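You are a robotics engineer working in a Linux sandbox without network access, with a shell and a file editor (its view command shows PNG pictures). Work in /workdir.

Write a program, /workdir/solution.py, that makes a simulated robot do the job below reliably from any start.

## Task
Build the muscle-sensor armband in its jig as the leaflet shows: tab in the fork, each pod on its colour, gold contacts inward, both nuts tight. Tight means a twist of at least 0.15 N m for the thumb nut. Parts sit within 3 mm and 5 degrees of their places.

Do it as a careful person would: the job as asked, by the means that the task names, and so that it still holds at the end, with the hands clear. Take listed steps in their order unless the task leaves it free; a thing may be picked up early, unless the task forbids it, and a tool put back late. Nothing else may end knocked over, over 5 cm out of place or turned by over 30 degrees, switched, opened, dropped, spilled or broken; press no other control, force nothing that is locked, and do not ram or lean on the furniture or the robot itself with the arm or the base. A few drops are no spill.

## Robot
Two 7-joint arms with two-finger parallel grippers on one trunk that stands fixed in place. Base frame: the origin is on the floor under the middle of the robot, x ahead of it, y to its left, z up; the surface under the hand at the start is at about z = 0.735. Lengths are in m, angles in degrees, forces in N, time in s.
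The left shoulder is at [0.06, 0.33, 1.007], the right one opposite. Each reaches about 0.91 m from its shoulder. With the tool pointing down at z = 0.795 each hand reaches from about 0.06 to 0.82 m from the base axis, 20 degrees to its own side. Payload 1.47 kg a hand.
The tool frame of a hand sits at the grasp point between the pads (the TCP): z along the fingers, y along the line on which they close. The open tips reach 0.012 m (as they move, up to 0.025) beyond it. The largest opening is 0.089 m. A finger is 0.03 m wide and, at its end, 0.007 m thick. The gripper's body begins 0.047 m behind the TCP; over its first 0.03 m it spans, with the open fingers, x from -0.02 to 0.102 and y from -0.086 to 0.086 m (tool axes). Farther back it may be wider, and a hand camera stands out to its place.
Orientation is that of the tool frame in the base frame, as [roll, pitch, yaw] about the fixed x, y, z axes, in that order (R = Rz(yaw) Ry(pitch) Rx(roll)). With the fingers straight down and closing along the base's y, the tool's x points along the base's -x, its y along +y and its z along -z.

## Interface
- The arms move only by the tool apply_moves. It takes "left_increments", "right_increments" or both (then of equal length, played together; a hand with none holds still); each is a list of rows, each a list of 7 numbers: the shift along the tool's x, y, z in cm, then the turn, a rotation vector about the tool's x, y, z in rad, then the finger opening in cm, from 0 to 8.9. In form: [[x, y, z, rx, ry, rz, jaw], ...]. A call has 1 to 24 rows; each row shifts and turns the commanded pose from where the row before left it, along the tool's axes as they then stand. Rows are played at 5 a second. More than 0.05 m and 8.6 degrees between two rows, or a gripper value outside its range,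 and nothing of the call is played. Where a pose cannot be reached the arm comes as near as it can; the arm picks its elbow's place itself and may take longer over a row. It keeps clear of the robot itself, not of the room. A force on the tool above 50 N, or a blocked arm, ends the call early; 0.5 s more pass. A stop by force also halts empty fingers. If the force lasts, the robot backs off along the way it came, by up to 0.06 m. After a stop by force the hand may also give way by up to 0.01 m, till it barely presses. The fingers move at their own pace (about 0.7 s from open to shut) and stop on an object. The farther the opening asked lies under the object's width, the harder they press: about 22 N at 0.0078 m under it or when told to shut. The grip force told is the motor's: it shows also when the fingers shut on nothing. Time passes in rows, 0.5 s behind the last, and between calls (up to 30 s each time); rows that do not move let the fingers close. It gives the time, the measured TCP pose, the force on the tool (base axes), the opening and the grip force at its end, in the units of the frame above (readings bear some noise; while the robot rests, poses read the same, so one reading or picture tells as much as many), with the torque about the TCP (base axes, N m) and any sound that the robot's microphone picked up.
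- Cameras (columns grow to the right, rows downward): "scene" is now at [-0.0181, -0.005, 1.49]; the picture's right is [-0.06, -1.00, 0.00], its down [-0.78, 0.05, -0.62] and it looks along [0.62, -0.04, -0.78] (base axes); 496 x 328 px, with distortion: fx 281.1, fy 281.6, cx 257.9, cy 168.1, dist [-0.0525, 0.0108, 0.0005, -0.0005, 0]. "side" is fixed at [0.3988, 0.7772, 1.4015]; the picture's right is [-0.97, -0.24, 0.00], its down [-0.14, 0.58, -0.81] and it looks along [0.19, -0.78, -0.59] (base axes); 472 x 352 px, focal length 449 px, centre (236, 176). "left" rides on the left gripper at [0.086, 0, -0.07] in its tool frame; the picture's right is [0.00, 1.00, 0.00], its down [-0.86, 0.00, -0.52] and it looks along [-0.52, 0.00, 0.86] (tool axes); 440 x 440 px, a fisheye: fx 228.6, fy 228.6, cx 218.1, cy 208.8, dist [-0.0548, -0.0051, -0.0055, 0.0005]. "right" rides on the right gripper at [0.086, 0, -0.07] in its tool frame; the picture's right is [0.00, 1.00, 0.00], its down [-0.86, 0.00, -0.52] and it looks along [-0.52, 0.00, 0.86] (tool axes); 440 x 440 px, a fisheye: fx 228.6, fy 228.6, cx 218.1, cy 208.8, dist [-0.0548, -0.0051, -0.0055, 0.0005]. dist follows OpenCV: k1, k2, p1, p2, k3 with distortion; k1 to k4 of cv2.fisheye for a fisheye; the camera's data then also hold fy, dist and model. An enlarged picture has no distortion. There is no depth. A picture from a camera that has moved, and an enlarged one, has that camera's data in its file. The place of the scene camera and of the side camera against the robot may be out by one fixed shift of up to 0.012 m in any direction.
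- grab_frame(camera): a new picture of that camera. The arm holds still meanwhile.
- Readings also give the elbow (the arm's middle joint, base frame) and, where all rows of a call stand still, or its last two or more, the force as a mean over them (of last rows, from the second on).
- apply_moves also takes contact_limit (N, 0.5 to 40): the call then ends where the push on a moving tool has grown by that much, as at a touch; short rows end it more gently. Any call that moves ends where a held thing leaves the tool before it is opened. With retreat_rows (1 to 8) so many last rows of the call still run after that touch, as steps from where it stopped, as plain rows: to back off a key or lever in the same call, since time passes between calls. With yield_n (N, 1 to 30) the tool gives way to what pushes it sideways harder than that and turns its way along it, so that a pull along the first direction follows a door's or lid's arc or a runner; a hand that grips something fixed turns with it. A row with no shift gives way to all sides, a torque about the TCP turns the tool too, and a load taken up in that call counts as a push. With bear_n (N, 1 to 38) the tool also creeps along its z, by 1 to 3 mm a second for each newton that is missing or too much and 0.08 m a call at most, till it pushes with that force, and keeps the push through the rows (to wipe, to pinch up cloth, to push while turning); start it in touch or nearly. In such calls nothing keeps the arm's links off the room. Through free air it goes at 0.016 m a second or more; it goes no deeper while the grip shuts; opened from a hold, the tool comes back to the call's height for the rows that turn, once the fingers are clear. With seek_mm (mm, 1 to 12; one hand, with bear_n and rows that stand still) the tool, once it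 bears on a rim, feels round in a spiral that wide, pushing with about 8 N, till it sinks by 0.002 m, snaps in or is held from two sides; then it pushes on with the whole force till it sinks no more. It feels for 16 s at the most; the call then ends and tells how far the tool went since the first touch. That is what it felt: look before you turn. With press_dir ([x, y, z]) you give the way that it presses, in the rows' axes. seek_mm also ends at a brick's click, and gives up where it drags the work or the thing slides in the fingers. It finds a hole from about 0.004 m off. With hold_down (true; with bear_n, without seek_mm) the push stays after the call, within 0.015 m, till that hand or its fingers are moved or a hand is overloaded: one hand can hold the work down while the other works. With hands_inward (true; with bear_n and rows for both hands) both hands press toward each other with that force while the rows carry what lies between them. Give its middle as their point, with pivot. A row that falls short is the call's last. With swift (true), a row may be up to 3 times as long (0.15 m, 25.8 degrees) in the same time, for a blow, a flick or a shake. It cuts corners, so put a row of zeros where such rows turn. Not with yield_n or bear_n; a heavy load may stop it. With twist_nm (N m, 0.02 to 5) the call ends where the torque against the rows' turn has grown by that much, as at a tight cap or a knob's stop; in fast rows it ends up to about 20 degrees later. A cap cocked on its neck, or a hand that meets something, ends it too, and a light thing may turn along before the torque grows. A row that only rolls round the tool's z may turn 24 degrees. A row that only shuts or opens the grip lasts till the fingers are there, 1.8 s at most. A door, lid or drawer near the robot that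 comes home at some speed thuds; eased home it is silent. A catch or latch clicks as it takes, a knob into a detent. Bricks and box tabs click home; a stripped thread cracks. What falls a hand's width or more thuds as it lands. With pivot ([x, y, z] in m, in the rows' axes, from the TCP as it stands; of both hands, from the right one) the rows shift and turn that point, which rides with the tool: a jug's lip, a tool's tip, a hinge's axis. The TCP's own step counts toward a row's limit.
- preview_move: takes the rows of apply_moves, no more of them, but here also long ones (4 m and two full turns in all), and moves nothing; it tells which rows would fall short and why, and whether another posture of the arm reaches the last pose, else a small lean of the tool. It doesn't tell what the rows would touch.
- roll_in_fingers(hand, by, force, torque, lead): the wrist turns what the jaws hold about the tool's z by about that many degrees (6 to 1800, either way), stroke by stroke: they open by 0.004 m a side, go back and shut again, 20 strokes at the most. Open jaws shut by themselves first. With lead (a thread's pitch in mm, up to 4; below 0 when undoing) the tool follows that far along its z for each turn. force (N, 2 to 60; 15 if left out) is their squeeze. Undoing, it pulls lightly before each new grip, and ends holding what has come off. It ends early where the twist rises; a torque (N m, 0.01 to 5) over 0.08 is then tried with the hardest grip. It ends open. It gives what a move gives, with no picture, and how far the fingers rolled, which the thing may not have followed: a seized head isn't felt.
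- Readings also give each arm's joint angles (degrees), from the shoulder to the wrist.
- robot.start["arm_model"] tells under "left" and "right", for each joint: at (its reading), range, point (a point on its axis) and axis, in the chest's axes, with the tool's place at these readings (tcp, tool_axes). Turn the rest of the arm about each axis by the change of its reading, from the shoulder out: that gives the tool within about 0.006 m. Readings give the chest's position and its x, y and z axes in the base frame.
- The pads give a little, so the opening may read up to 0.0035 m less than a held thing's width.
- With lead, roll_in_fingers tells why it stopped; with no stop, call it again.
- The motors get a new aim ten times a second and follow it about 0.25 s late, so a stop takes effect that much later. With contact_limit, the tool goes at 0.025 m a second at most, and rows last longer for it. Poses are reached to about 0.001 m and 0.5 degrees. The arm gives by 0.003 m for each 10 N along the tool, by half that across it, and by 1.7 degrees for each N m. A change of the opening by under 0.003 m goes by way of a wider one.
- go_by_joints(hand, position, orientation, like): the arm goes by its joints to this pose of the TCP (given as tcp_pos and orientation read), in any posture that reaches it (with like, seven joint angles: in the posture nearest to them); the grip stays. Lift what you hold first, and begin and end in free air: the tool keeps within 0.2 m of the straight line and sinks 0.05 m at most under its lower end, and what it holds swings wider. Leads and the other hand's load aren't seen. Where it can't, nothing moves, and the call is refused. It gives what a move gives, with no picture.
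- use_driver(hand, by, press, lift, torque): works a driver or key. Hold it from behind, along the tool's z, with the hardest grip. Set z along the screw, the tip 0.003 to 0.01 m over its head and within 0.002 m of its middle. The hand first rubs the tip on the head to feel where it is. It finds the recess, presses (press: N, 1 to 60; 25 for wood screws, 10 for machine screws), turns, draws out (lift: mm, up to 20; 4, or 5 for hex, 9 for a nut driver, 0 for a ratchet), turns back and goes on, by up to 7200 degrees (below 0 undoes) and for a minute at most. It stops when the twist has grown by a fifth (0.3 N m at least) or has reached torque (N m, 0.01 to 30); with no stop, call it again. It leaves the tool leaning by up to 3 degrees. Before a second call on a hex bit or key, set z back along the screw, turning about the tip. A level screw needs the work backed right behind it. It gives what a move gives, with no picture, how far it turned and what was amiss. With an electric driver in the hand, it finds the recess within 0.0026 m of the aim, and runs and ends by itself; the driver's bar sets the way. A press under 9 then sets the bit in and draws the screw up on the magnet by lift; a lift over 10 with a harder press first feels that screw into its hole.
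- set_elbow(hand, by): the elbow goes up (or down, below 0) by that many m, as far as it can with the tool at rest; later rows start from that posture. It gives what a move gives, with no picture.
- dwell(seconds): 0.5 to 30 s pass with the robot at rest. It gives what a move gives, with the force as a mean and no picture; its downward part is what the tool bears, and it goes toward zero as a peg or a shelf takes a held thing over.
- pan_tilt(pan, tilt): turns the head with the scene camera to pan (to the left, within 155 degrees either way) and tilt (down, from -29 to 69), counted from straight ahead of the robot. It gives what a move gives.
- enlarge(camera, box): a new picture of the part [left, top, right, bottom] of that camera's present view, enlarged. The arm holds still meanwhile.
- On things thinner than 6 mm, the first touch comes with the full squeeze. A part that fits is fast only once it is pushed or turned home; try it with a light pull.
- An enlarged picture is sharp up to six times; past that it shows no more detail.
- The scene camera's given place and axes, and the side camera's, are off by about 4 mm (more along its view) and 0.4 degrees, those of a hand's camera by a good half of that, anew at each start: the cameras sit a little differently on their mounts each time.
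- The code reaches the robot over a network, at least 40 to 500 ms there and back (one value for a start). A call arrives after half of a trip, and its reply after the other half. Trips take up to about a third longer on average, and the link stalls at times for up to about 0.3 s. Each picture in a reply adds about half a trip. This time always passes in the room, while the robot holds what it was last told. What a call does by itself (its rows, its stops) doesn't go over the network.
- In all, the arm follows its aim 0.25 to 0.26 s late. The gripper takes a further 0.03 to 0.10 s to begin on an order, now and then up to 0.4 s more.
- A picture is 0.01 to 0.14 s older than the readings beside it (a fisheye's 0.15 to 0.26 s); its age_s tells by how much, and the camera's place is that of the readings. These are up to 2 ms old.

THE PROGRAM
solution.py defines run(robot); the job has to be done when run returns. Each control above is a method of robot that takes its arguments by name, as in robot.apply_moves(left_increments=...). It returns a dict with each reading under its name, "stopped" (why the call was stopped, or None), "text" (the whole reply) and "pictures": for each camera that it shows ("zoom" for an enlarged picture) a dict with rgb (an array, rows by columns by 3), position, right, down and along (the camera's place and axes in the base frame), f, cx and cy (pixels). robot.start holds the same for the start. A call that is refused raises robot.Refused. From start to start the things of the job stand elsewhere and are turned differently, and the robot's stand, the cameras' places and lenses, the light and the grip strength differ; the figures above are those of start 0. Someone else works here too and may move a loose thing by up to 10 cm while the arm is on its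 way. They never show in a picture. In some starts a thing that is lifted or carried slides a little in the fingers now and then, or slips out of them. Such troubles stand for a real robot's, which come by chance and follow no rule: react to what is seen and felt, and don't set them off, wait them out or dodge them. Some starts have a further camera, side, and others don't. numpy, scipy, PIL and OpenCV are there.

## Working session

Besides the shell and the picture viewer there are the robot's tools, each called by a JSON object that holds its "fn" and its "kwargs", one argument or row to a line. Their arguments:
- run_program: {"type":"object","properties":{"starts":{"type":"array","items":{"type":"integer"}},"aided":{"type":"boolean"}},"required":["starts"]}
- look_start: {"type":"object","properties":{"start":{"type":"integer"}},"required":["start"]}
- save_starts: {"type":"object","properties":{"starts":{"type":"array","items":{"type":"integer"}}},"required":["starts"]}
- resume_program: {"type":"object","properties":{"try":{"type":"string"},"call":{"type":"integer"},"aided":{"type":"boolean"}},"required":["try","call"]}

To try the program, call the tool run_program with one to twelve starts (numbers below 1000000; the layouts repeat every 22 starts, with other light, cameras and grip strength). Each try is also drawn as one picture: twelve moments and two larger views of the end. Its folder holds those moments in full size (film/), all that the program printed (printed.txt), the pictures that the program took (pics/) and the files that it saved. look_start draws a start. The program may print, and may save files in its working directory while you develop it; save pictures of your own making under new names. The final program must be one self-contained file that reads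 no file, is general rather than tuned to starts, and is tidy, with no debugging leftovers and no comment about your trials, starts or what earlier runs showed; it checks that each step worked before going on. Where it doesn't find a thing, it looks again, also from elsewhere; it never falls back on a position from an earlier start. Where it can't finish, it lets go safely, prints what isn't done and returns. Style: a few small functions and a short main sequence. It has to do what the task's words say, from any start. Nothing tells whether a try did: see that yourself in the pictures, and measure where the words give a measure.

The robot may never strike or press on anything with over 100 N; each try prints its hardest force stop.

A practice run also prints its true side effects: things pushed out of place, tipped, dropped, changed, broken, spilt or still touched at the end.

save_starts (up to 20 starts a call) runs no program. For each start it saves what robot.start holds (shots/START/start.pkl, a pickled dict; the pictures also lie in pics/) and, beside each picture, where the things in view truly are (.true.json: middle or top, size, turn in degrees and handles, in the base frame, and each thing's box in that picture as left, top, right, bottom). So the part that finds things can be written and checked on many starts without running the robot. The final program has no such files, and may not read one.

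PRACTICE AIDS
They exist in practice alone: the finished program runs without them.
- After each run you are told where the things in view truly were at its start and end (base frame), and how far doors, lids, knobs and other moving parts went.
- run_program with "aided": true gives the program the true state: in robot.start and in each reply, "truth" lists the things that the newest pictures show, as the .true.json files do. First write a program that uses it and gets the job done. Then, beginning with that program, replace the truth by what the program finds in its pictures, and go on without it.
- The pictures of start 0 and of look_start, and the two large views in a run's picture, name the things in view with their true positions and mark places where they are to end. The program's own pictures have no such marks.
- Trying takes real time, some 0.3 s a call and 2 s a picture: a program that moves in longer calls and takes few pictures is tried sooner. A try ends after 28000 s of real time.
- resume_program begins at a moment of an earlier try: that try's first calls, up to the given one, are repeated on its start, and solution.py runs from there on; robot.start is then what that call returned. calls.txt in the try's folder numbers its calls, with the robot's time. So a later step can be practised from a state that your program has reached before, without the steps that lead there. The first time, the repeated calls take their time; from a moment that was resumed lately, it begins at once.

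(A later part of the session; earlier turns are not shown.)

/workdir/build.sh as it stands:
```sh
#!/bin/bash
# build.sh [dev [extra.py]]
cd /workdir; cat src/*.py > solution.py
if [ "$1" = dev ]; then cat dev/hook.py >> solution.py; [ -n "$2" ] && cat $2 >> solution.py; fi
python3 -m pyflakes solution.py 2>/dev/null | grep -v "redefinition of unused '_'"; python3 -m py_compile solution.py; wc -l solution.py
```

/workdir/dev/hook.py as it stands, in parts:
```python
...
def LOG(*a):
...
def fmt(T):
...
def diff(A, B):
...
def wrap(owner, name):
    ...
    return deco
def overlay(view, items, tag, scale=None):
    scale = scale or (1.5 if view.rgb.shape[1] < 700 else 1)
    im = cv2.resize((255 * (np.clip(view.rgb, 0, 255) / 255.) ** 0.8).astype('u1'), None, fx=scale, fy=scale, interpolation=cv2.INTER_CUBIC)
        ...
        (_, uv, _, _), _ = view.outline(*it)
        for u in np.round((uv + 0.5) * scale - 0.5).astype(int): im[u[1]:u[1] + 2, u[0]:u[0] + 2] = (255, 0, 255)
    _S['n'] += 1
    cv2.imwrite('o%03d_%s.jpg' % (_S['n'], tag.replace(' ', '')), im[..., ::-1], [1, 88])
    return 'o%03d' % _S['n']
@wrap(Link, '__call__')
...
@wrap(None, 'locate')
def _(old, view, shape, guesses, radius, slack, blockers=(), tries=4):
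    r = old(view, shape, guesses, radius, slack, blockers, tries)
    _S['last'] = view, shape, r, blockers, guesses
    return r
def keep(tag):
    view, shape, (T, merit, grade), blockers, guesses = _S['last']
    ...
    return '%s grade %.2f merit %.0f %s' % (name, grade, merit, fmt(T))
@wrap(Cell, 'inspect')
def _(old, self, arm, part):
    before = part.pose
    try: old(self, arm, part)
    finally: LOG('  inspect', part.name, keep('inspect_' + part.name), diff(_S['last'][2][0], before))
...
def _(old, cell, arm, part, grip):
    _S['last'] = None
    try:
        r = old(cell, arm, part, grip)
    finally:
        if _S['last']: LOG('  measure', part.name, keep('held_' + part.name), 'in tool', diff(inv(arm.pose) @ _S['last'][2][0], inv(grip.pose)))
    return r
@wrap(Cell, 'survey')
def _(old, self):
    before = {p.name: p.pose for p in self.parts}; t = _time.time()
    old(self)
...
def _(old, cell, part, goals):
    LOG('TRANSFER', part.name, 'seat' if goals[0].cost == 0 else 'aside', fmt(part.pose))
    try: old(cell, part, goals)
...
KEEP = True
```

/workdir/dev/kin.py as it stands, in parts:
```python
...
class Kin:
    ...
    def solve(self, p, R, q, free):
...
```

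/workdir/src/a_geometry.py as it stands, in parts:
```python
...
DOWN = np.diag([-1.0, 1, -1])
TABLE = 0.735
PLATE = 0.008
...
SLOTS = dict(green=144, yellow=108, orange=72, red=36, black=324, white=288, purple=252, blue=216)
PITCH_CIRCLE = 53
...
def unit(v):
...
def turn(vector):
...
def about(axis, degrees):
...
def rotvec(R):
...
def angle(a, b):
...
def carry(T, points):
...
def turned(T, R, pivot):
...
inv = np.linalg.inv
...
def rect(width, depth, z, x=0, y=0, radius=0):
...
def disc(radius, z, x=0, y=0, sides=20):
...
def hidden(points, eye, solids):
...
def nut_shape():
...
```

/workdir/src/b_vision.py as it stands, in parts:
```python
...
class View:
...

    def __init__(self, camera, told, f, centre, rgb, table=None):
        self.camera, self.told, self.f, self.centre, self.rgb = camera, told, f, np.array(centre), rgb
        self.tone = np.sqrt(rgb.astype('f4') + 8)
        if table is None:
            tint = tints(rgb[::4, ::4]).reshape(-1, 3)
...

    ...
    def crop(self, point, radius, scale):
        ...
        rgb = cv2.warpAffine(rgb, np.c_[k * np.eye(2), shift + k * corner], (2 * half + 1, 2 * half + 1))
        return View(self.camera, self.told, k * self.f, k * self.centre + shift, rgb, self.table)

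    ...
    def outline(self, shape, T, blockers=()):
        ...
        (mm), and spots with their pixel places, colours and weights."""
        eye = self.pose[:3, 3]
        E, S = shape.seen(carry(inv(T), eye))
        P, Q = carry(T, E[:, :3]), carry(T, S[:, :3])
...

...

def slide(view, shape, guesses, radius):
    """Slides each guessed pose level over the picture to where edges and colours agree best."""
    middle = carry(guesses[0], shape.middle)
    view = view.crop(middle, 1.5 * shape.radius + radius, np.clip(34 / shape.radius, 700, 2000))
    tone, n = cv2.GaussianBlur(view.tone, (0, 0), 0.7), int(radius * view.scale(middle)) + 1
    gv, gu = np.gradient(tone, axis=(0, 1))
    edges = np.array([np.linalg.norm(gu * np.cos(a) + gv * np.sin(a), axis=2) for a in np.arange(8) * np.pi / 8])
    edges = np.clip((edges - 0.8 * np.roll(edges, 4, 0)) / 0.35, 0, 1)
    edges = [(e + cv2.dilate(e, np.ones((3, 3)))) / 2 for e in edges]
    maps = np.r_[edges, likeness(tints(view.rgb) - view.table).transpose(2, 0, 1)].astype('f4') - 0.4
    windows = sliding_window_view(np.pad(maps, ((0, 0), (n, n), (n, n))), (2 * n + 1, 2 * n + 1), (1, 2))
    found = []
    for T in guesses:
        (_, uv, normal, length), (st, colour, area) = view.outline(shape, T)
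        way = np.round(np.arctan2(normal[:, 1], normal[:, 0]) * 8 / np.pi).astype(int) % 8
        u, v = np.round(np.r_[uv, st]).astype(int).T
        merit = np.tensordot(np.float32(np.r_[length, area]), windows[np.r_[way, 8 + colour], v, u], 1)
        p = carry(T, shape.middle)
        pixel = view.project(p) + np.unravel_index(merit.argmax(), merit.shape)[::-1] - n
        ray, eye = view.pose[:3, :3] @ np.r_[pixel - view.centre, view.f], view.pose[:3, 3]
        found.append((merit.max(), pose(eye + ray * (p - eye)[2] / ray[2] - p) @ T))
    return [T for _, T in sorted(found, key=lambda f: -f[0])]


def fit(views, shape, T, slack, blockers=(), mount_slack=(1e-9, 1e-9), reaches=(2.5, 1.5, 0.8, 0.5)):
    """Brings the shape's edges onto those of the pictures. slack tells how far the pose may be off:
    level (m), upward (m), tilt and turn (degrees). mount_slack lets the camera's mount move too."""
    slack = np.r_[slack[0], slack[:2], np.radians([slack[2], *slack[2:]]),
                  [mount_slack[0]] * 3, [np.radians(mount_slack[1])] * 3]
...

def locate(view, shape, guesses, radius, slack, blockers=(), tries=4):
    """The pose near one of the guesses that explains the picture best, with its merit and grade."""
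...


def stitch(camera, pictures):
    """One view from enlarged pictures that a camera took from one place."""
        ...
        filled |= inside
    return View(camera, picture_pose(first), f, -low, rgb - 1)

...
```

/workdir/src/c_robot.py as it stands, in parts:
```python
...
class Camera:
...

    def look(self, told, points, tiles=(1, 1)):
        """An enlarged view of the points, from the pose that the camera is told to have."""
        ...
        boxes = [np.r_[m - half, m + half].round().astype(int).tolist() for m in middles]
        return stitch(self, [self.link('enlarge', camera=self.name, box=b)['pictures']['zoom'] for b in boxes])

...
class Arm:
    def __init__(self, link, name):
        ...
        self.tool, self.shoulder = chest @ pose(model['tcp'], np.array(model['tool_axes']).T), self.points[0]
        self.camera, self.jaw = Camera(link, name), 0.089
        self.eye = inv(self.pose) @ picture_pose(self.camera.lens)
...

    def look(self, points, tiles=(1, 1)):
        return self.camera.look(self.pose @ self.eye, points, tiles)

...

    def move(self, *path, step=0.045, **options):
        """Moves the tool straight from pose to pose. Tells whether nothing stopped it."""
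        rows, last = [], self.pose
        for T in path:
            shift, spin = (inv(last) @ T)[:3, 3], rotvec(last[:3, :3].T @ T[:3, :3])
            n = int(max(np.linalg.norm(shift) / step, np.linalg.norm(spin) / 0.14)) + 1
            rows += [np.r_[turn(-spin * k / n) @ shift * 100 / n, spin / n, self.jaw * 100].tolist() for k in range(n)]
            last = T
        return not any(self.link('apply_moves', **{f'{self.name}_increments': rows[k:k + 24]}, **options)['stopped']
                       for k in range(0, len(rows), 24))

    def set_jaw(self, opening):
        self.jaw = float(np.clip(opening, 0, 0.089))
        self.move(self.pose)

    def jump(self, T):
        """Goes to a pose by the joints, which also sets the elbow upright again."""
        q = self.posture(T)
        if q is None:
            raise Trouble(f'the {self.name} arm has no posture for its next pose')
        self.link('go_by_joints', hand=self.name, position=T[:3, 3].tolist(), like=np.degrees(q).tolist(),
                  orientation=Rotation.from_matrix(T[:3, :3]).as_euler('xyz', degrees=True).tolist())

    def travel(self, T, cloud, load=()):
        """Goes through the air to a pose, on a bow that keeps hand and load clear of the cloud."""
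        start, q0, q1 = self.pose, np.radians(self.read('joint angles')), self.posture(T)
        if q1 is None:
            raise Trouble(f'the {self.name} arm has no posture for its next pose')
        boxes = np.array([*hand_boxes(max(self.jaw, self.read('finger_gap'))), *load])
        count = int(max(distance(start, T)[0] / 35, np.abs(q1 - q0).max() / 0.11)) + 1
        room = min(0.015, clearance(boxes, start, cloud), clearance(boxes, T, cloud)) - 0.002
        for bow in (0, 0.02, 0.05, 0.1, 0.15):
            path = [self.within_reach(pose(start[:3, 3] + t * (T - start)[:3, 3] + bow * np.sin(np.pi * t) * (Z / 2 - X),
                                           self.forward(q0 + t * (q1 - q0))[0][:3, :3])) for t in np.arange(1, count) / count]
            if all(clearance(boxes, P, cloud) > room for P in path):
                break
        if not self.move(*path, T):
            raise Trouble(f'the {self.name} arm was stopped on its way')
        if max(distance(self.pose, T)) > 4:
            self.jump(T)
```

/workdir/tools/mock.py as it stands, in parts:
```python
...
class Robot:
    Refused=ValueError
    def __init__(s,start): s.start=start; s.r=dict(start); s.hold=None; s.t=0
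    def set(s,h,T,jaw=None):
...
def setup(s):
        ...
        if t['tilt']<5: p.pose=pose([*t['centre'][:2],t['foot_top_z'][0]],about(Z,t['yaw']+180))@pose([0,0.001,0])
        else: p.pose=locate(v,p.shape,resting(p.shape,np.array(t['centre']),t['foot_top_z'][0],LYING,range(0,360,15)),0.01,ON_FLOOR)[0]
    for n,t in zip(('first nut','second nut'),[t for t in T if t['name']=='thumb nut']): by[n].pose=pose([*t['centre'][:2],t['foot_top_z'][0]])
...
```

View /workdir/v/m.jpg

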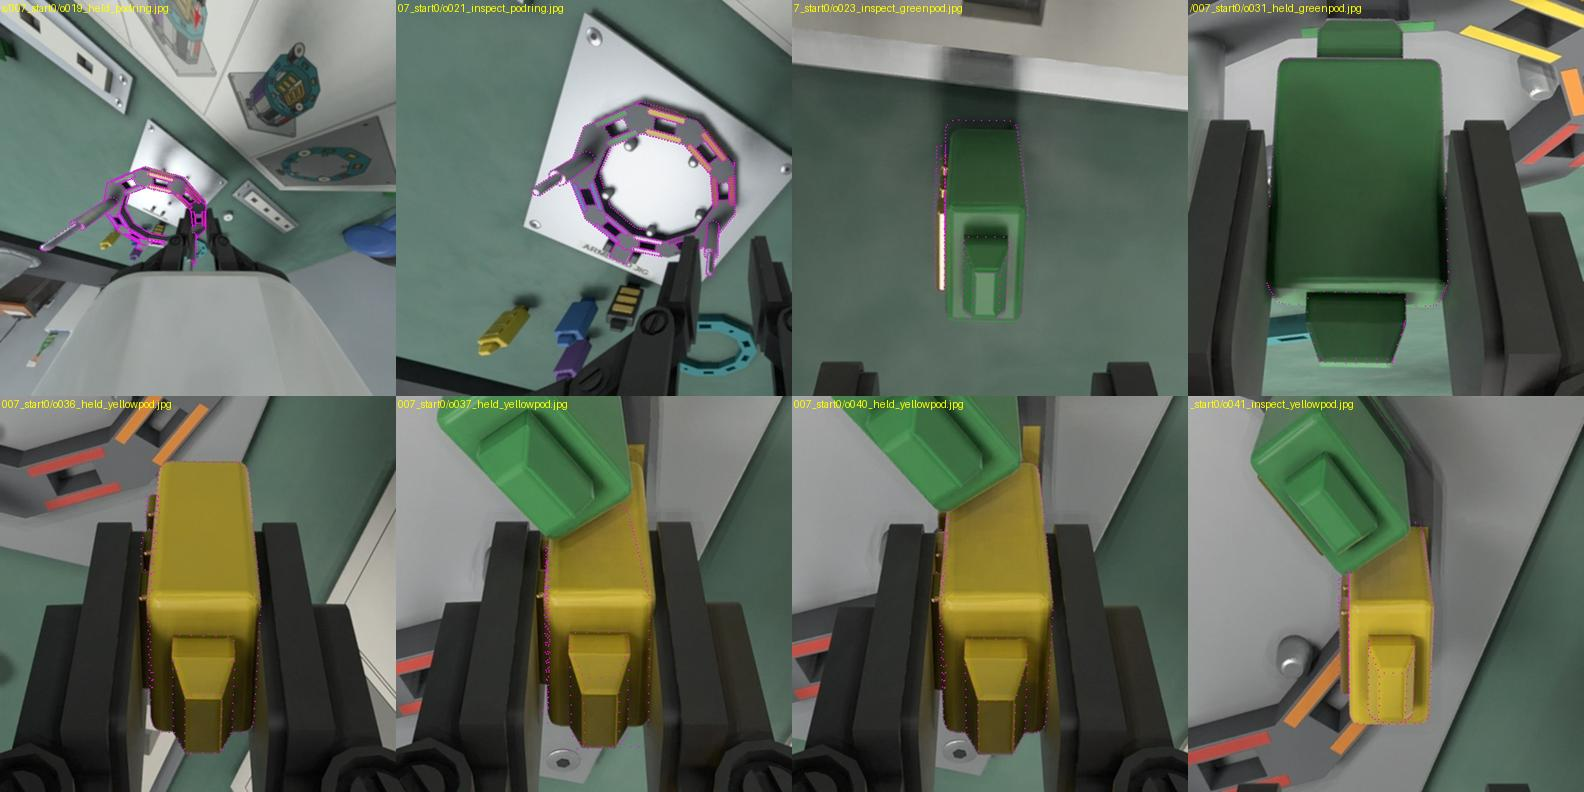

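```bash
cd /workdir && cp -r src v/src_v1 && python3 - <<'E'
import re
def sub(path, a, b, n=1):
    s=open(path).read(); assert a in s, (path,a); open(path,'w').write(s.replace(a,b) if n==0 else s.replace(a,b,n))
p='src/b_vision.py'
sub(p,'''    def __init__(self, camera, told, f, centre, rgb, table=None):
        self.camera, self.told, self.f, self.centre, self.rgb = camera, told, f, np.array(centre), rgb
        self.tone = np.sqrt(rgb.astype('f4') + 8)
''','''    def __init__(self, camera, told, f, centre, rgb, hands=(), table=None):
        self.camera, self.told, self.f, self.centre, self.rgb = camera, told, f, np.array(centre), rgb
        self.hands, self.tone = hands, np.sqrt(rgb.astype('f4') + 8)
''')
sub(p,"k * self.centre + shift, rgb, self.table)","k * self.centre + shift, rgb, self.hands, self.table)")
sub(p,'''        eye = self.pose[:3, 3]
        E, S = shape.seen''','''        eye, blockers = self.pose[:3, 3], [*blockers, *self.hands]
        E, S = shape.seen''')
s=open(p).read()
a=s.index('def slide('); b=s.index('def fit(')
s=s[:a]+'''def slide(view, shape, guesses, radius):
    """Slides each guessed pose over the picture to where edges and colours agree best. Yields how
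    well they agree, and the ray from the camera to the shape's middle."""
    middle = carry(guesses[0], shape.middle)
    view = view.crop(middle, 1.5 * shape.radius + radius, np.clip(34 / shape.radius, 700, 2000))
    tone, n = cv2.GaussianBlur(view.tone, (0, 0), 0.7), int(radius * view.scale(middle)) + 1
    gv, gu = np.gradient(tone, axis=(0, 1))
    edges = np.array([np.linalg.norm(gu * np.cos(a) + gv * np.sin(a), axis=2) for a in np.arange(8) * np.pi / 8])
    edges = np.clip((edges - 0.8 * np.roll(edges, 4, 0)) / 0.35, 0, 1)
    edges = [(e + cv2.dilate(e, np.ones((3, 3)))) / 2 for e in edges]
    maps = np.r_[edges, likeness(tints(view.rgb) - view.table).transpose(2, 0, 1)].astype('f4') - 0.4
    windows = sliding_window_view(np.pad(maps, ((0, 0), (n, n), (n, n))), (2 * n + 1, 2 * n + 1), (1, 2))
    for T in guesses:
        (_, uv, normal, length), (st, colour, area) = view.outline(shape, T)
        way = np.round(np.arctan2(normal[:, 1], normal[:, 0]) * 8 / np.pi).astype(int) % 8
        u, v = np.round(np.r_[uv, st]).astype(int).T
        merit = np.tensordot(np.float32(np.r_[length, area]), windows[np.r_[way, 8 + colour], v, u], 1)
        pixel = view.project(carry(T, shape.middle)) + np.unravel_index(merit.argmax(), merit.shape)[::-1] - n
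        yield merit.max(), unit(view.pose[:3, :3] @ np.r_[pixel - view.centre, view.f])


def meeting_point(eyes, rays, near):
    """Where rays meet; one ray alone meets the level of the given point."""
    across = [np.eye(3) - np.outer(ray, ray) for ray in rays] + [np.outer(Z, Z) / 500]
    return np.linalg.solve(sum(across), sum(A @ p for A, p in zip(across, [*eyes, near])))


'''+s[b:]
a=s.index('def locate('); b=s.index('def stitch(')
s=s[:a]+'''def locate(views, shape, guesses, radius, slack, blockers=(), tries=4):
    """The pose near one of the guesses that explains the pictures best, with its merit and grade."""
    slid = zip(guesses, *(slide(view, shape, guesses, radius) for view in views))
    found = []
    for T, *hits in sorted(slid, key=lambda row: -sum(merit for merit, _ in row[1:]))[:tries]:
        middle = carry(T, shape.middle)
        T = pose(meeting_point([view.pose[:3, 3] for view in views], [ray for _, ray in hits], middle) - middle) @ T
        T = fit(views, shape, T, slack, blockers)
        found.append((T, *np.mean([judge(view, shape, T, blockers) for view in views], 0)))
    return max(found, key=lambda row: row[1])


'''+s[b:]
s=s.replace("def stitch(camera, pictures):","def stitch(camera, pictures, hands=()):").replace("f, -low, rgb - 1)","f, -low, rgb - 1, hands)")
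open(p,'w').write(s)

p='src/c_robot.py'
sub(p,"def look(self, told, points, tiles=(1, 1)):","def look(self, told, points, hands=(), tiles=(1, 1)):")
sub(p,"        return stitch(self, [self.link('enlarge', camera=self.name, box=b)['pictures']['zoom'] for b in boxes])",
"        pictures = [self.link('enlarge', camera=self.name, box=box)['pictures']['zoom'] for box in boxes]\n        return stitch(self, pictures, hands)")
sub(p,"self.camera, self.jaw = Camera(link, name), 0.089","self.camera, self.aim, self.jaw = Camera(link, name), self.pose, 0.089")
sub(p,'''    def look(self, points, tiles=(1, 1)):
        return self.camera.look(self.pose @ self.eye, points, tiles)''','''    def look(self, points):
        return self.camera.look(self.pose @ self.eye, points, self.solids())''')
s=open(p).read()
a=s.index('    def move(self')
s=s[:a]+'''    def move(self, *path, step=0.045, **options):
        """Moves the tool straight from pose to pose. Tells whether it got there."""
        rows, start = [], self.aim
        for T in path:
            change = inv(self.aim) @ T
            shift, spin, self.aim = change[:3, 3], rotvec(change[:3, :3]), T
            n = int(max(np.linalg.norm(shift) / step, np.linalg.norm(spin) / 0.14)) + 1
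            rows += [np.r_[turn(-spin * k / n) @ shift * 100 / n, spin / n, self.jaw * 100].tolist() for k in range(n)]
        stopped = any(self.link('apply_moves', **{f'{self.name}_increments': rows[k:k + 24]}, **options)['stopped']
                      for k in range(0, len(rows), 24))
        if stopped and 'contact_limit' in options:
            way = unit((self.aim - start)[:3, 3])
            self.aim = pose(way * (way @ (self.pose - self.aim)[:3, 3])) @ self.aim
        astray = max(distance(self.pose, self.aim)) > 3.5
        if astray:
            self.aim = self.pose
        return not (stopped or astray)

    def set_jaw(self, opening):
        self.jaw = float(np.clip(opening, 0, 0.089))
        self.move(self.aim)

    def holds_something(self):
        return self.read('finger_gap') > self.jaw + 0.003

    def joints_for(self, T):
        q = self.posture(T)
        if q is None:
            raise Trouble(f'the {self.name} arm has no posture for its next pose')
        return q

    def jump(self, T):
        """Goes to a pose by the joints, which also sets the elbow upright again."""
        reply = self.link('go_by_joints', hand=self.name, position=T[:3, 3].tolist(),
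                          orientation=Rotation.from_matrix(T[:3, :3]).as_euler('xyz', degrees=True).tolist(),
                          like=np.degrees(self.joints_for(T)).tolist())
        self.aim = self.pose if reply['stopped'] else T

    def travel(self, T, cloud, load=()):
        """Goes through the air to a pose, on a bow that keeps hand and load clear of the cloud."""
        start, q0, q1 = self.aim, np.radians(self.read('joint angles')), self.joints_for(T)
        boxes = np.array([*hand_boxes(max(self.jaw, self.read('finger_gap'))), *load])
        count = int(max(distance(start, T)[0] / 35, np.abs(q1 - q0).max() / 0.11)) + 1
        room = min(0.012, clearance(boxes, start, cloud), clearance(boxes, T, cloud)) - 0.002
        line = [(t, pose(start[:3, 3] + t * (T - start)[:3, 3], self.forward(q0 + t * (q1 - q0))[0][:3, :3]))
                for t in np.arange(1, count) / count] if max(distance(start, T)) > 60 else []
        for up, back in ((0, 0), (0.02, 0), (0.02, 0.02), (0.04, 0.05), (0.05, 0.1), (0.08, 0.15)):
            path = [self.within_reach(pose(np.sin(np.pi * t) * (up * Z - back * X)) @ P) for t, P in line]
            if all(clearance(boxes, P, cloud) > room and lowest(boxes, P) > TABLE + 0.02 for P in path):
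                break
        if not self.move(*path, T):
            if self.link.now['stopped']:
                raise Trouble(f'the {self.name} arm was stopped on its way')
            self.jump(T)
'''
open(p,'w').write(s)
E
cat > src/d_cell.py <<'E'


# ---------------------------------------------------------------- the parts and where they are

UPRIGHT = [np.eye(3)]
LYING = [about(X, 90) @ about(Z, a) for a in (0, 90, 180, 270)]
# How far a fit may move a pose: level (m), upward (m), tilt and turn (degrees).
ON_FLOOR, FREE, IN_HAND = (0.02, 1e-4, 0.01, 10), (0.01, 0.003, 2, 10), (0.002, 0.002, 2, 2)
SURE, FAIR, POOR = 0.72, 0.45, 0.3
Grip = namedtuple('Grip', 'pose width cost')
Goal = namedtuple('Goal', 'pose cost entry lean seat')


def pod_grips():
    """Across the pod's thickness or width, from above or aslant, with more or less of the pads on it."""
    holds = (11, 0), (11, 4), (11, -4), (4, 0), (0, 7), (0, -7)
    for yaw, tilt, (depth, aside) in itertools.product(range(0, 360, 90), range(-105, 106, 15), holds):
        R = about(Z, yaw) @ DOWN @ about(Y, tilt)
        yield Grip(pose(([0, -0.9, 36] + R @ [aside, 0, depth - 25]) / 1000, R),
                   0.026 if yaw % 180 else 0.0168, abs(aside) / 3 + (11 - depth) / 6)


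def rim_grips(radius, width, yaws, tips):
    """Across a ring's band or a nut, the finger tips so high over its underside."""
    for yaw, flip, tilt in itertools.product(yaws, (90, 270), range(-30, 31, 15)):
        R = about(Z, yaw + flip) @ DOWN @ about(Y, tilt)
        T = pose(about(Z, yaw) @ X * radius - R @ [-0.008 * np.sign(R[2, 0].round(3)), 0, 0.025], R)
        yield Grip(raised(T, tips - lowest(hand_boxes(width), T)), width, abs(tilt) / 5)


class Thing:
    """A shape with its pose as far as known, and the grade of the picture that gave it."""

    def __init__(self, name, shape, grips=(), seats=(), entry=0, lean=1, yaws=(0,), rests=UPRIGHT, screwed=False):
        self.name, self.shape, self.grips, self.seats, self.screwed = name, shape, list(grips), seats, screwed
        self.entry, self.lean, self.yaws, self.rests, self.small = entry, lean, yaws, rests, shape.radius < 0.04
        self.pose, self.grade, self.done, self.not_at = None, 0, False, []

    @property
    def middle(self):
        return carry(self.pose, self.shape.middle)

    @property
    def cloud(self):
        return carry(self.pose, self.shape.cloud)

    def surroundings(self, margin):
        return (self.cloud[::9, None] + margin * np.r_[np.eye(3), -np.eye(3)]).reshape(-1, 3)

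    def sits_at(self, T):
        axes = [2] if self.screwed else [0, 2]
        return np.linalg.norm(self.middle - carry(T, self.shape.middle)) < 0.0025 and \
            all(angle(self.pose[:3, k], T[:3, k]) < 0.15 / self.shape.radius for k in axes)

    def lose(self):
        self.pose, self.grade, self.done = None, 0, False


def armband():
    """The parts in the leaflet's order. Their seats are given from the pod ring's place."""
    def seat(a, z, yaw):
        return pose(about(Z, a) @ X * PITCH_CIRCLE / 1000 + z * Z, about(Z, yaw))
    band_grips = list(rim_grips(0.053, 0.0185, SLOTS.values(), 0.0025))
    return [
        Thing('pod ring', pod_ring_shape(), band_grips, [np.eye(4)], 0.014, yaws=range(0, 360, 6)),
        *(Thing(f'{colour} pod', pod_shape(colour), pod_grips(), [seat(a, 0.0007, a - 90)], 0.013, 9,
                range(0, 360, 15), UPRIGHT + LYING) for colour, a in SLOTS.items()),
        Thing('top ring', top_ring_shape(), band_grips, [pose(0.0465 * Z, about(Z, a)) for a in (0, 180)], 0.023,
              yaws=range(0, 180, 6)),
        *(Thing(f'{which} nut', nut_shape(), rim_grips(0, 0.0218, range(0, 180, 30), 0.004),
                [seat(a, 0.0565, yaw) for yaw in range(0, 360, 30)], 0.013, screwed=True)
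          for which, a in (('first', 0), ('second', 180)))]


class Cell:
    """The robot, and what it knows of the things on the table."""

    def __init__(self, robot):
        self.link = Link(robot)
        self.arms, self.head = [Arm(self.link, name) for name in ('left', 'right')], Camera(self.link, 'scene')
        self.jig, self.leaflet, self.parts = Thing('jig', jig_shape()), Thing('leaflet', leaflet_shape()), armband()
        self.ring, self.floor, self.head_pose, self.overview = self.parts[0], TABLE, None, None

    def known(self, but=None):
        return [t for t in (self.jig, self.leaflet, *self.parts) if t.pose is not None and t is not but]

    def cloud(self, but=None):
        return np.concatenate([np.zeros((0, 3)), *(t.cloud for t in self.known(but))])

    def blockers(self, but=None):
        return [s for t in self.known(but) for s in placed(t.shape.solids, t.pose)]

    def park(self, arm):
        if max(distance(arm.pose, arm.home)) > 15:
            arm.travel(arm.home, self.cloud())
            arm.jump(arm.home)

    def go(self, arm, T):
        """Takes an empty hand to a pose, the other one out of its way."""
        self.park(self.arms[arm is self.arms[0]])
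        arm.travel(T, self.cloud())

    def look_over_table(self):
        for arm in self.arms:
            self.park(arm)
        corners = np.array([[0.33, 0.6, TABLE], [0.33, -0.5, TABLE], [1, 0.1, TABLE + 0.05]])
        self.overview = self.head.look(self.head_pose, corners, [s for arm in self.arms for s in arm.solids()], (3, 2))
        return self.overview

    def floor_at(self, place):
        return self.floor + PLATE * (np.abs(carry(inv(self.jig.pose), place)[:2] + [0, 0.01]).max() < 0.087)

    def search(self, view, part):
        """Looks all over a view for a part and keeps the best place for it."""
        eye, blockers = view.pose[:3, 3], self.blockers(part)
        fixtures = [s for t in (self.jig, self.leaflet) for s in placed(t.shape.solids, t.pose)]
        for place in likely_places(view, part.shape):
            if part.grade > SURE:
                break
            if self.may_be_at(part, place) and not hidden(place[None], eye, [*blockers, *view.hands])[0]:
                guesses = resting(part.shape, place, self.floor_at(place), part.rests, part.yaws)
                T, _, grade = locate([view], part.shape, guesses, 0.025, ON_FLOOR, blockers, 3)
                middle = carry(T, part.shape.middle)
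                if grade > max(part.grade, POOR) and self.may_be_at(part, middle) \
                        and not hidden(middle[None], eye, fixtures)[0]:
                    part.pose, part.grade = T, grade

    def may_be_at(self, part, place):
        taken = [t.middle for t in self.known(part) if t.grade > SURE and t.small and part.small]
        return min(np.linalg.norm((place - arm.shoulder)[:2]) for arm in self.arms) < 0.92 and \
            all(np.linalg.norm((place - p)[:2]) > 0.014 for p in taken + part.not_at)

    def survey(self):
        """Sees whether the loose parts are still where they were, and seeks those that are not."""
        view = self.look_over_table()
        loose = sorted((p for p in self.parts if not p.done), key=lambda p: (p.small, p.shape.colour == 'white'))
        for part in loose:
            if part.pose is not None and \
                    locate([view], part.shape, [part.pose], 0.003, ON_FLOOR, self.blockers(part))[2] < 0.35:
                part.lose()
        for part in loose:
            if part.pose is None:
                self.search(view, part)

    def inspect(self, arm, part):
        """Finds the part's exact pose with the hand's camera, from a little to the left and to the right."""
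        here, views, shape, blockers = arm.aim, [], part.shape, self.blockers(part)
        for side in (-0.04, 0.04):
            T = arm.within_reach(here @ pose(side * Y))
            arm.move(T if clearance(hand_boxes(arm.jaw), T, self.cloud()) > 0.005 else here, step=0.02)
            views.append(arm.look(part.surroundings(0.014)))
        guesses = [part.pose, *resting(shape, part.middle, self.floor_at(part.middle), part.rests, part.yaws)]
        T, _, grade = locate(views, shape, guesses, 0.02, FREE, blockers, 5)
        for _ in range(3):
            if grade < 0.6:
                guesses = [turned(T, turn(0.005 / shape.radius * np.array(tip)), carry(T, shape.middle))
                           for tip in itertools.product((0, -1, 1, -2, 2), (0, -1, 1, -2, 2), (0, -1, 1))]
                T, _, grade = locate(views, shape, guesses, 0.015, FREE, blockers)
        if grade < FAIR:
            part.not_at.append(part.middle)
            part.lose()
            raise Trouble(f'the {part.name} is not where it seemed to be')
        part.pose, part.grade, part.not_at = T, 1, []

    def find_jig(self):
        """The jig's pose as the head's camera shows it, and that pose brought to the table's height."""
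        view, shape = self.look_over_table(), self.jig.shape
        for place in itertools.islice(likely_places(view, shape), 4):
            guesses = [pose([*place[:2], TABLE + h], about(Z, a)) for h in (-0.016, 0, 0.016) for a in range(-110, -69, 2)]
            seen, _, grade = locate([view], shape, guesses, 0.06, (0.02, 0.02, 0.4, 5), tries=2)
            if grade > FAIR:
                eye, ray = view.pose[:3, 3], (seen - view.pose)[:3, 3]
                yaw = np.degrees(np.arctan2(seen[1, 0], seen[0, 0]))
                return seen, pose(eye + ray * (TABLE - eye[2]) / ray[2], about(Z, yaw))
        raise Trouble('the jig is not to be seen')

    def find_leaflet(self):
        behind = self.jig.pose @ pose(0.16 * Y)
        view = self.head.look(self.head_pose, carry(behind, 1.3 * self.leaflet.shape.cloud - 0.05 * Y))
        guesses = [behind @ pose(R=about(Z, a)) for a in range(-10, 11, 2)]
        found = locate([view], self.leaflet.shape, guesses, 0.08, (0.02, 1e-4, 0.2, 5), tries=2)[0]
        self.leaflet.pose = found @ pose(-0.004 * Y)

    def poses_to_look_from(self, arm, point, range_):
        """Poses of a hand, all round a point, from which its camera looks at that point."""
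        cloud, out = self.cloud(), unit(np.cross(point - arm.shoulder, Z))
        for yaw, lean in itertools.product(range(0, 360, 30), (0, 15, 30, 45)):
            R = about(out, lean) @ about(Z, yaw) @ DOWN
            T = pose(point - R @ carry(arm.eye, range_ * Z), R)
            if arm.spare(T) > 0.01 and lowest(hand_boxes(0.089), T) > self.floor + 0.095 \
                    and clearance(hand_boxes(0.089), T, cloud) > 0.019 and arm.posture(T) is not None:
                yield T

    def calibrate(self, arm, count, slack):
        """Fits the jig's pose and the mount of a hand's camera to views from several sides."""
        jig, views, used = self.jig, [], []
        poses = list(self.poses_to_look_from(arm, jig.middle, 0.27))
        for _ in range(min(count, len(poses))):
            used.append(max(poses, key=lambda T: min((distance(T, U)[1] for U in used), default=0) - angle(T[:3, 2], -Z)))
            self.go(arm, used[-1])
            views.append(arm.look(carry(jig.pose, rect(200, 200, 8, y=-10) / 1000)))
        blockers = self.blockers(jig)
        seen = [locate([view], jig.shape, [jig.pose], 0.03, (0.02, 0.004, 0.3, 2), blockers)[0] for view in views]
        if views:
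            start = pose(np.mean(seen, 0)[:3, 3] * (1 - Z) + jig.pose[2, 3] * Z, jig.pose[:3, :3]) if slack[0] > 0.001 else jig.pose
            jig.pose = fit(views, jig.shape, start, slack, blockers, (0.003, 0.4), (6, 4, 3, 2, 1.5, 1, 0.8, 0.5, 0.5))
        if not views or np.mean([judge(view, jig.shape, jig.pose, blockers)[1] for view in views]) < 0.4:
            raise Trouble(f'the {arm.name} camera does not show the jig as it should')

    def set_up(self):
        """Finds the jig and the leaflet, and brings the three cameras into line on the jig."""
        for arm in self.arms:
            arm.jump(arm.home)
        self.link('pan_tilt', pan=6, tilt=49)
        self.head_pose = picture_pose(self.link('grab_frame', camera='scene')['pictures']['scene'])
        seen, self.jig.pose = self.find_jig()
        self.head.mount = inv(self.head_pose) @ self.jig.pose @ inv(seen) @ self.head_pose
        self.find_leaflet()
        leaflet = inv(self.jig.pose) @ self.leaflet.pose
        near, far = sorted(self.arms, key=lambda arm: np.linalg.norm(arm.shoulder - self.jig.middle))
        self.calibrate(near, 4, (0.02, 0.0005, 0.02, 2))
        self.calibrate(far, 2, (1e-5, 1e-5, 0.001, 0.001))
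        self.head.mount = inv(self.head_pose) @ self.jig.pose @ inv(seen) @ self.head_pose
        self.leaflet.pose, self.floor = self.jig.pose @ leaflet, self.jig.pose[2, 3]
E
cat > src/e_task.py <<'E'


# ---------------------------------------------------------------- planning

def effort(arm, T, gap, cloud, floor, lean, pivot, bound):
    """What a pose of the hand costs, and that pose leaned outward as far as the arm's reach needs."""
    axis, boxes = unit(np.cross(T[:3, 3] - arm.shoulder, Z)), hand_boxes(gap)
    for degrees in range(lean + 1):
        P = turned(T, about(axis, degrees), pivot)
        if min(arm.spare(P), arm.spare(raised(P, 0.06))) > 0:
            tilt, (mm, turning) = angle(P[:3, 2], -Z), distance(arm.aim, P)
            cost = tilt / 8 + degrees + mm / 300 + turning / 150
            room = clearance(boxes, P, cloud) if cost < bound and tilt < 65 and lowest(boxes, P) > floor + 0.001 else 0
            cost += 0.006 / (max(room, 0) + 0.0005)
            q = arm.posture(P) if room > 0.0003 and cost < bound else None
            if q is not None:
                return cost + max(0, abs(q[6]) - 2.4) * 10, P
            break
    return np.inf, None


def best_goal(cell, arm, part, grip, goals, bound=np.inf):
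    """The cheapest goal for a part held in this grip: its cost, the goal and the hand's pose there."""
    best, cloud = (bound, None, None), cell.cloud(part)
    askew = part.screwed and (angle(grip.pose[:3, 2], -Z) > 4 or np.linalg.norm(grip.pose[:2, 3]) > 0.003)
    for goal in goals:
        if goal.cost < best[0] and not (askew and goal.seat):
            cost, T = effort(arm, goal.pose @ grip.pose, grip.width + 0.005, cloud, cell.floor, goal.lean,
                             goal.pose[:3, 3], best[0] - goal.cost)
            if goal.cost + cost < best[0]:
                best = goal.cost + cost, goal, T
    return best


def plan(cell, part, goals):
    """The arm, the grip and the hand's pose that take the part to one of the goals most easily."""
    cloud, floor, best = cell.cloud(), part.cloud[:, 2].min(), (np.inf, None)
    cheapest = min(goal.cost for goal in goals)
    grips = sorted(part.grips, key=lambda grip: grip.cost + angle((part.pose @ grip.pose)[:3, 2], -Z) / 8)
    for grip, arm in itertools.product(grips, cell.arms):
        cost, T = effort(arm, part.pose @ grip.pose, grip.width + 0.011, cloud, floor, 4, part.middle,
                         best[0] - grip.cost - cheapest)
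        if T is not None:
            rest, goal, _ = best_goal(cell, arm, part, grip, goals, best[0] - cost - grip.cost)
            if goal is not None:
                best = grip.cost + cost + rest, (arm, grip, T)
    if best[1] is None:
        raise Trouble(f'no grip on the {part.name} is free')
    return best[1]


def seat_goals(cell, part):
    base = cell.ring.pose if cell.ring.done else raised(cell.jig.pose, PLATE)
    return [Goal(base @ seat, 0, part.entry, part.lean, True) for seat in part.seats]


def spare_place(cell, part):
    """A free patch of the table, away from its edge and within reach of both hands."""
    grid, table = table_map(cell.overview, 'table')
    free = np.uint8(cv2.blur(table, (3, 3)) > 0.5)
    u, v = np.round((cell.cloud(part)[:, :2] - grid[0, 0, :2]) / 0.004).astype(int).T
    free[v.clip(0, len(free) - 1), u.clip(0, free.shape[1] - 1)] = free[:, 0] = 0
    room = cv2.distanceTransform(free, cv2.DIST_L2, 5) * 0.004 - part.shape.radius
    room = np.minimum(room, np.linalg.norm(grid - cell.jig.middle, axis=2) - 0.1 - part.shape.radius)
    off = np.linalg.norm((grid[..., :2] - [0.5, cell.jig.middle[1] / 2]) * [1.5, 0.5], axis=2)
    return grid.reshape(-1, 3)[(6 * np.minimum(room, 0.04) - off).argmax()]


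def spare_goals(cell, part):
    """Poses on the spare place: upright if that can be, else with the top toward the robot."""
    return [Goal(T, 50 if T[2, 2] > 0.9 else 100 + angle(T[:3, 2], -X) / 5, 0.006, 0, False)
            for T in resting(part.shape, spare_place(cell, part), cell.floor, part.rests, range(0, 360, 45))]


def gap_between(a, b):
    return cKDTree(a[:, :2]).query(b[::3, :2])[0].min()


def in_the_way(cell, part):
    """The loose parts that stand on or by the jig, or on this part."""
    base = carry(cell.jig.pose, np.r_[disc(20, 0), disc(65, 0, sides=40), rect(16, 17, 0, y=-72.5)] / 1000)
    others = [p for p in cell.parts if p is not part and not p.done and p.pose is not None]
    return [p for p in others if gap_between(base, p.cloud) < 0.025
            or p.small and gap_between(part.cloud, p.cloud) < 0.004 and p.middle[2] > part.pose[2, 3] + 0.004]


# ---------------------------------------------------------------- handling

def hover(cell, arm, T, boxes):
    """The pose above this one in which the boxes pass over everything on the table."""
    return arm.within_reach(raised(T, max(0, cell.floor + 0.087 - lowest(boxes, T))))


def approach(cell, part, goals):
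    """Takes a hand to above the part, ready to grip it."""
    arm, grip, T = plan(cell, part, goals)
    arm.jaw = grip.width + 0.011
    cell.go(arm, hover(cell, arm, T @ pose(-0.07 * Z), hand_boxes(grip.width)))
    return arm, grip, T


def pick(cell, part, goals):
    """Looks at the part from close by and grips it. Returns the arm and its grip."""
    cell.inspect(approach(cell, part, goals)[0], part)
    arm, grip, T = approach(cell, part, goals)
    arm.move(arm.within_reach(T @ pose(-0.05 * Z)), step=0.02)
    if not arm.move(T, step=0.004, contact_limit=5):
        raise Trouble(f'the hand met something on its way to the {part.name}')
    arm.set_jaw(grip.width - 0.009)
    check_hold(arm, part, grip)
    return arm, grip._replace(pose=inv(part.pose) @ arm.pose)


def load_box(part, grip):
    points = carry(inv(grip.pose), part.shape.cloud)
    return np.array([np.c_[points.min(0), points.max(0)]])


def check_hold(arm, part, grip):
    if not -0.004 < arm.read('finger_gap') - grip.width < 0.003:
        part.lose()
        raise Trouble(f'the {part.name} is not in the fingers')


def measure(cell, arm, part, grip):
    """The grip as the hand's camera shows it, for the part may have slid in the fingers."""
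    check_hold(arm, part, grip)
    tool = arm.pose
    part.pose = tool @ inv(grip.pose)
    views, blockers = [arm.look(part.surroundings(0.008))], cell.blockers(part)
    T, merit, grade = locate(views, part.shape, [part.pose], 0.004, IN_HAND, blockers)
    guesses = [pose(slid * tool[:3, 2]) @ turned(part.pose, about(tool[:3, 1], a), carry(tool, 0.018 * Z))
               for a in range(-30, 31, 5) for slid in (0, 0.006)]
    other = locate(views, part.shape, guesses, 0.008, IN_HAND, blockers)
    if other[1] > merit + 0.1 * abs(merit):
        T, merit, grade = other
    if grade < POOR:
        raise Trouble(f'the {part.name} has moved too far in the fingers')
    part.pose = T
    return grip._replace(pose=inv(T) @ tool)


def bring(cell, arm, part, grip, goals):
    """Carries the part to above the best goal that it can reach. Returns that goal, the hand's
    pose in it and the grip."""
    lifted = raised(arm.aim, 0.015)
    arm.move(lifted, hover(cell, arm, lifted, load_box(part, grip)), step=0.015)
    check_hold(arm, part, grip)
    for trip in range(5):
        _, goal, T = best_goal(cell, arm, part, grip, goals)
        if goal is None:
            raise Trouble(f'the {part.name} cannot be set down as it is held')
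        above = hover(cell, arm, T, load_box(part, grip))
        if trip and max(distance(arm.aim, above)) < 15:
            arm.move(above)
            return goal, T, grip
        arm.travel(above, cell.cloud(part), load_box(part, grip))
        grip = measure(cell, arm, part, grip)
    raise Trouble(f'the {part.name} does not get to its place')


def lower(arm, T, entry):
    """Goes down to a pose or to a touch before it. Tells how far the hand stayed above."""
    if arm.move(raised(T, entry), step=0.004, contact_limit=4):
        arm.move(raised(T, -0.002), step=0.001, contact_limit=4)
    return (arm.pose - T)[2, 3]


def let_go(cell, arm):
    """Opens the fingers a little and takes the hand up."""
    if arm.holds_something():
        arm.set_jaw(arm.read('finger_gap') + 0.005)
    back = arm.within_reach(arm.aim @ pose(-0.04 * Z))
    arm.move(back, hover(cell, arm, back @ pose(-0.03 * Z), hand_boxes(arm.jaw)), step=0.015)


def tighten(arm, T):
    for _ in range(8):
        reply = arm.link('roll_in_fingers', hand=arm.name, by=1800, force=15, torque=0.25, lead=0.8)
        if reply['stopped']:
            break
    arm.jaw, arm.aim = arm.read('finger_gap'), arm.pose


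def transfer(cell, part, goals):
    """Takes a part to the best of the goals and looks at how it stands there."""
    arm, grip = pick(cell, part, goals)
    for shift in (0, 0, 0.0015, -0.0015):
        goal, T, grip = bring(cell, arm, part, grip, goals)
        screw = part.screwed and goal.seat
        if lower(arm, T @ pose(shift * X), goal.entry) < (0.0085 if screw else 0.005):
            break
    check_hold(arm, part, grip)
    if screw:
        tighten(arm, T)
    let_go(cell, arm)
    part.pose = goal.pose
    cell.inspect(arm, part)
    part.done = goal.seat and part.sits_at(goal.pose)


def assemble(cell, part):
    for _ in range(8):
        cell.survey()
        if part.pose is None:
            raise Trouble(f'the {part.name} is not to be found')
        mover = min(in_the_way(cell, part), default=part, key=lambda p: p.middle[0])
        try:
            transfer(cell, mover, seat_goals(cell, part) * (mover is part) + spare_goals(cell, mover))
        except Trouble as trouble:
            print(f'Trying again: {trouble}.')
            for arm in cell.arms:
                if max(distance(arm.pose, arm.home)) > 15:
                    let_go(cell, arm)
        if part.done:
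            return
    raise Trouble(f'the {part.name} does not go into its place')


def run(robot):
    cell = Cell(robot)
    try:
        cell.set_up()
        for part in cell.parts:
            assemble(cell, part)
        print('The armband is built.')
    except Trouble as trouble:
        print(f'Gave up: {trouble}. Not done:', ', '.join(p.name for p in cell.parts if not p.done))
    for arm in cell.arms:
        cell.park(arm)
E
python3 - <<'E'
s=open('/workdir/dev/hook.py').read()
s=s.replace('''def _(old, view, shape, guesses, radius, slack, blockers=(), tries=4):
    r = old(view, shape, guesses, radius, slack, blockers, tries)
    _S['last'] = view, shape, r, blockers, guesses
    return r''','''def _(old, views, shape, guesses, radius, slack, blockers=(), tries=4):
    r = old(views, shape, guesses, radius, slack, blockers, tries)
    _S['last'] = views, shape, r, blockers, guesses
    _S.setdefault('all', []).append((r, guesses)); del _S['all'][:-5]
    return r''')
a=s.index('def keep(tag)'); b=s.index("@wrap(Cell, 'inspect')")
s=s[:a]+'''def keep(tag, T=None):
    views, shape, (T1, merit, grade), blockers, guesses = _S['last']
    T = T1 if T is None else T
    ims = [picture(v, [(shape, T, blockers)], 1) for v in views]
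    h = max(i.shape[0] for i in ims)
    name = save(np.hstack([np.pad(i, ((0, h - i.shape[0]), (0, 0), (0, 0))) for i in ims]), tag)
    if KEEP: _pickle.dump(dict(views=[dict(told=v.told, f=v.f, centre=v.centre, hands=v.hands, rgb=np.clip(v.rgb, 0, 255).astype('u1')) for v in views], mount=views[0].camera.mount, T=T, blockers=blockers, guesses=_S['all'][0][1], tag=tag, colour=shape.colour), open(name + '.pkl', 'wb'))
    return '%s %s %s' % (name, ' '.join('g%.2f m%.0f' % (r[2], r[1]) for r, _ in _S['all']), fmt(T))
'''+s[b:]
s=s.replace('''def overlay(view, items, tag, scale=None):
    scale = scale or (1.5 if view.rgb.shape[1] < 700 else 1)''','''def overlay(view, items, tag): return save(picture(view, items, 1), tag)
def picture(view, items, scale):''')
s=s.replace('''im[u[1]:u[1] + 2, u[0]:u[0] + 2] = (255, 0, 255)
''','''im[u[1]:u[1] + 2, u[0]:u[0] + 2] = (255, 0, 255)
    return im
def save(im, tag):
''')
s=s.replace("    before = part.pose\n","    before = part.pose; _S['all'] = []\n")
s=s.replace("    _S['last'] = None\n","    _S['last'] = None; _S['all'] = []\n")
s=s.replace("keep('held_' + part.name), 'in tool', diff(inv(arm.pose) @ _S['last'][2][0], inv(grip.pose)))","keep('held_' + part.name, part.pose), 'in tool', diff(inv(arm.pose) @ part.pose, inv(grip.pose)))")
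s=s.replace("@wrap(Cell, 'survey')\ndef _(old, self):\n","""def dump(cell):
    robot, view = cell.link.robot, cell.overview
    cell.link.robot = cell.overview = None
    _pickle.dump((cell, _S['calls']), open('state_%04d.pkl' % _S['calls'], 'wb'))
    cell.link.robot, cell.overview = robot, view
def restore(robot, path):
    cell, _S['calls'] = _pickle.load(open(path, 'rb'))
    cell.link.robot = robot; _S['link'] = cell.link
    for new, old in zip(armband(), cell.parts):
        new.pose, new.grade, new.done = old.pose, old.grade, old.done
        old.__dict__ = new.__dict__
    return cell
@wrap(Cell, 'survey')
def _(old, self):
    dump(self); LOG('state', _S['calls'])
""")
s=s.replace("LOG('TRANSFER', part.name, 'seat' if goals[0].cost == 0","LOG('TRANSFER', part.name, 'seat' if goals[0].seat")
s=s.replace("def dump(cell):\n    robot, view = cell.link.robot, cell.overview\n    cell.link.robot = cell.overview = None\n    _pickle.dump((cell, _S['calls']), open('state_%04d.pkl' % _S['calls'], 'wb'))\n    cell.link.robot, cell.overview = robot, view\n",
'''def dump(cell):
    things = [cell.jig, cell.leaflet, *cell.parts]
    start = {k: v for k, v in cell.link.robot.start.items() if k != 'truth'} if 'start' not in _S else _S['start']
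    start = dict(start, pictures={k: dict(p, rgb=np.zeros(p['rgb'].shape[:2], bool)) for k, p in start['pictures'].items()})
    _pickle.dump(dict(calls=_S['calls'], start=start, now={k: v for k, v in cell.link.now.items() if k != 'pictures'}, things=[(t.pose, t.grade, t.done) for t in things],
        arms=[(a.aim, a.jaw, a.camera.mount) for a in cell.arms], rest=(cell.head.mount, cell.head_pose, cell.floor)), open('state_%04d.pkl' % _S['calls'], 'wb'))
''')
a=s.index('def restore('); b=s.index("@wrap(Cell, 'survey')")
s=s[:a]+'''def restore(robot, path):
    d = _pickle.load(open(path, 'rb')); _S['calls'] = d['calls']; _S['start'] = d['start']
    class R: start = d['start']
    cell = Cell(R); cell.link.robot = robot; cell.link.now.update(d['now']); _S['link'] = cell.link
    for t, v in zip([cell.jig, cell.leaflet, *cell.parts], d['things']): t.pose, t.grade, t.done = v
    for a, v in zip(cell.arms, d['arms']): a.aim, a.jaw, a.camera.mount = v
    cell.head.mount, cell.head_pose, cell.floor = d['rest']
    return cell
'''+s[b:]
open('/workdir/dev/hook.py','w').write(s)
s=open('/workdir/tools/mock.py').read()
s=s.replace("locate(v,","locate([v],").replace("s.r=dict(start);","s.r=dict(start,stopped=None);")
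open('/workdir/tools/mock.py','w').write(s)
E
./build.sh dev; OMP_NUM_THREADS=1 timeout 500 python3 tools/mock.py 0 6
```

```text
1242 solution.py
start 0 [0.654 0.001 0.735] [27, 27]
  purple pod  [ 0.606 -0.009] -> [0.446 0.082] right w26 gtilt 0 tilt 0 c0.0  0.5s
  yellow pod  [0.725 0.03 ] -> [ 0.414 -0.034] right w17 gtilt 15 tilt 15 c0.0  0.9s
  pod ring    [0.56  0.157] -> SEAT right w18 gtilt 0 tilt 0 c0.0  0.4s
  green pod   [0.697 0.246] -> SEAT left  w17 gtilt 0 tilt 0 c0.0  1.4s
  yellow pod  [ 0.414 -0.034] -> SEAT left  w17 gtilt 0 tilt 0 c0.0  1.6s
  orange pod  [ 0.585 -0.197] -> SEAT right w17 gtilt 0 tilt 0 c1.3  0.8s
  red pod     [0.829 0.367] -> SEAT left  w17 gtilt 15 tilt 15 c1.2  0.7s
  black pod   [ 0.532 -0.028] -> SEAT right w17 gtilt 0 tilt 0 c0.0  0.5s
  white pod   [0.68  0.351] -> SEAT left  w17 gtilt 0 tilt 0 c0.0  0.9s
  purple pod  [0.446 0.082] -> SEAT right w17 gtilt 0 tilt 0 c0.0  0.9s
  blue pod    [0.483 0.005] -> SEAT right w17 gtilt 0 tilt 0 c0.0  0.9s
  top ring    [ 0.479 -0.154] -> SEAT right w18 gtilt 0 tilt 0 c0.0  0.4s
  first nut   [ 0.668 -0.151] -> SEAT right w22 gtilt 0 tilt 0 c0.0  0.8s
  second nut  [ 0.517 -0.354] -> SEAT right w22 gtilt 0 tilt 0 c0.0  0.8s
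time 440.199999999987
start 6 [0.654 0.1   0.735] [32, 23]
  red pod     [0.614 0.116] -> [0.486 0.05 ] left  w26 gtilt 0 tilt 0 c0.0  0.5s
  blue pod    [0.693 0.03 ] -> [ 0.498 -0.03 ] left  w26 gtilt 0 tilt 0 c0.0  0.5s
  white pod   [0.728 0.152] -> [0.486 0.13 ] left  w26 gtilt 0 tilt 0 c0.0  0.5s
  pod ring    [0.61  0.276] -> SEAT left  w18 gtilt 0 tilt 0 c0.0  0.3s
    !! leaflet 2.7 spare 15.0 [0.824 0.331 0.795]
    !! leaflet 1.1 spare 14.1 [0.825 0.331 0.791]
    !! leaflet 1.1 spare 14.1 [0.825 0.331 0.791]
  green pod   [0.83  0.334] -> SEAT left  w17 gtilt 15 tilt 15 c1.2  0.8s
  yellow pod  [0.766 0.073] -> SEAT left  w17 gtilt 15 tilt 16 c1.3  1.5s
  orange pod  [ 0.795 -0.201] -> [ 0.498 -0.11 ] right w26 gtilt 60 tilt 30 c4.2  0.5s
  orange pod  [ 0.498 -0.11 ] -> SEAT left  w17 gtilt 0 tilt 0 c0.0  1.5s
  red pod     [0.486 0.05 ] -> SEAT left  w17 gtilt 0 tilt 0 c0.0  1.7s
  black pod   [ 0.754 -0.278] -> SEAT right w17 gtilt 0 tilt 0 c0.0  0.9s
  white pod   [0.486 0.13 ] -> SEAT left  w17 gtilt 0 tilt 0 c0.0  1.5s
  purple pod  [0.822 0.457] -> SEAT left  w17 gtilt 15 tilt 15 c1.3  1.7s
  blue pod    [ 0.498 -0.03 ] -> SEAT left  w17 gtilt 0 tilt 0 c0.0  1.3s
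  top ring    [ 0.638 -0.07 ] -> SEAT right w18 gtilt 0 tilt 0 c0.0  0.6s
  first nut   [ 0.571 -0.236] -> SEAT right w22 gtilt 0 tilt 0 c0.0  1.4s
  second nut  [ 0.43  -0.231] -> SEAT left  w22 gtilt 0 tilt 0 c0.0  1.3s
time 511.79999999998375
```

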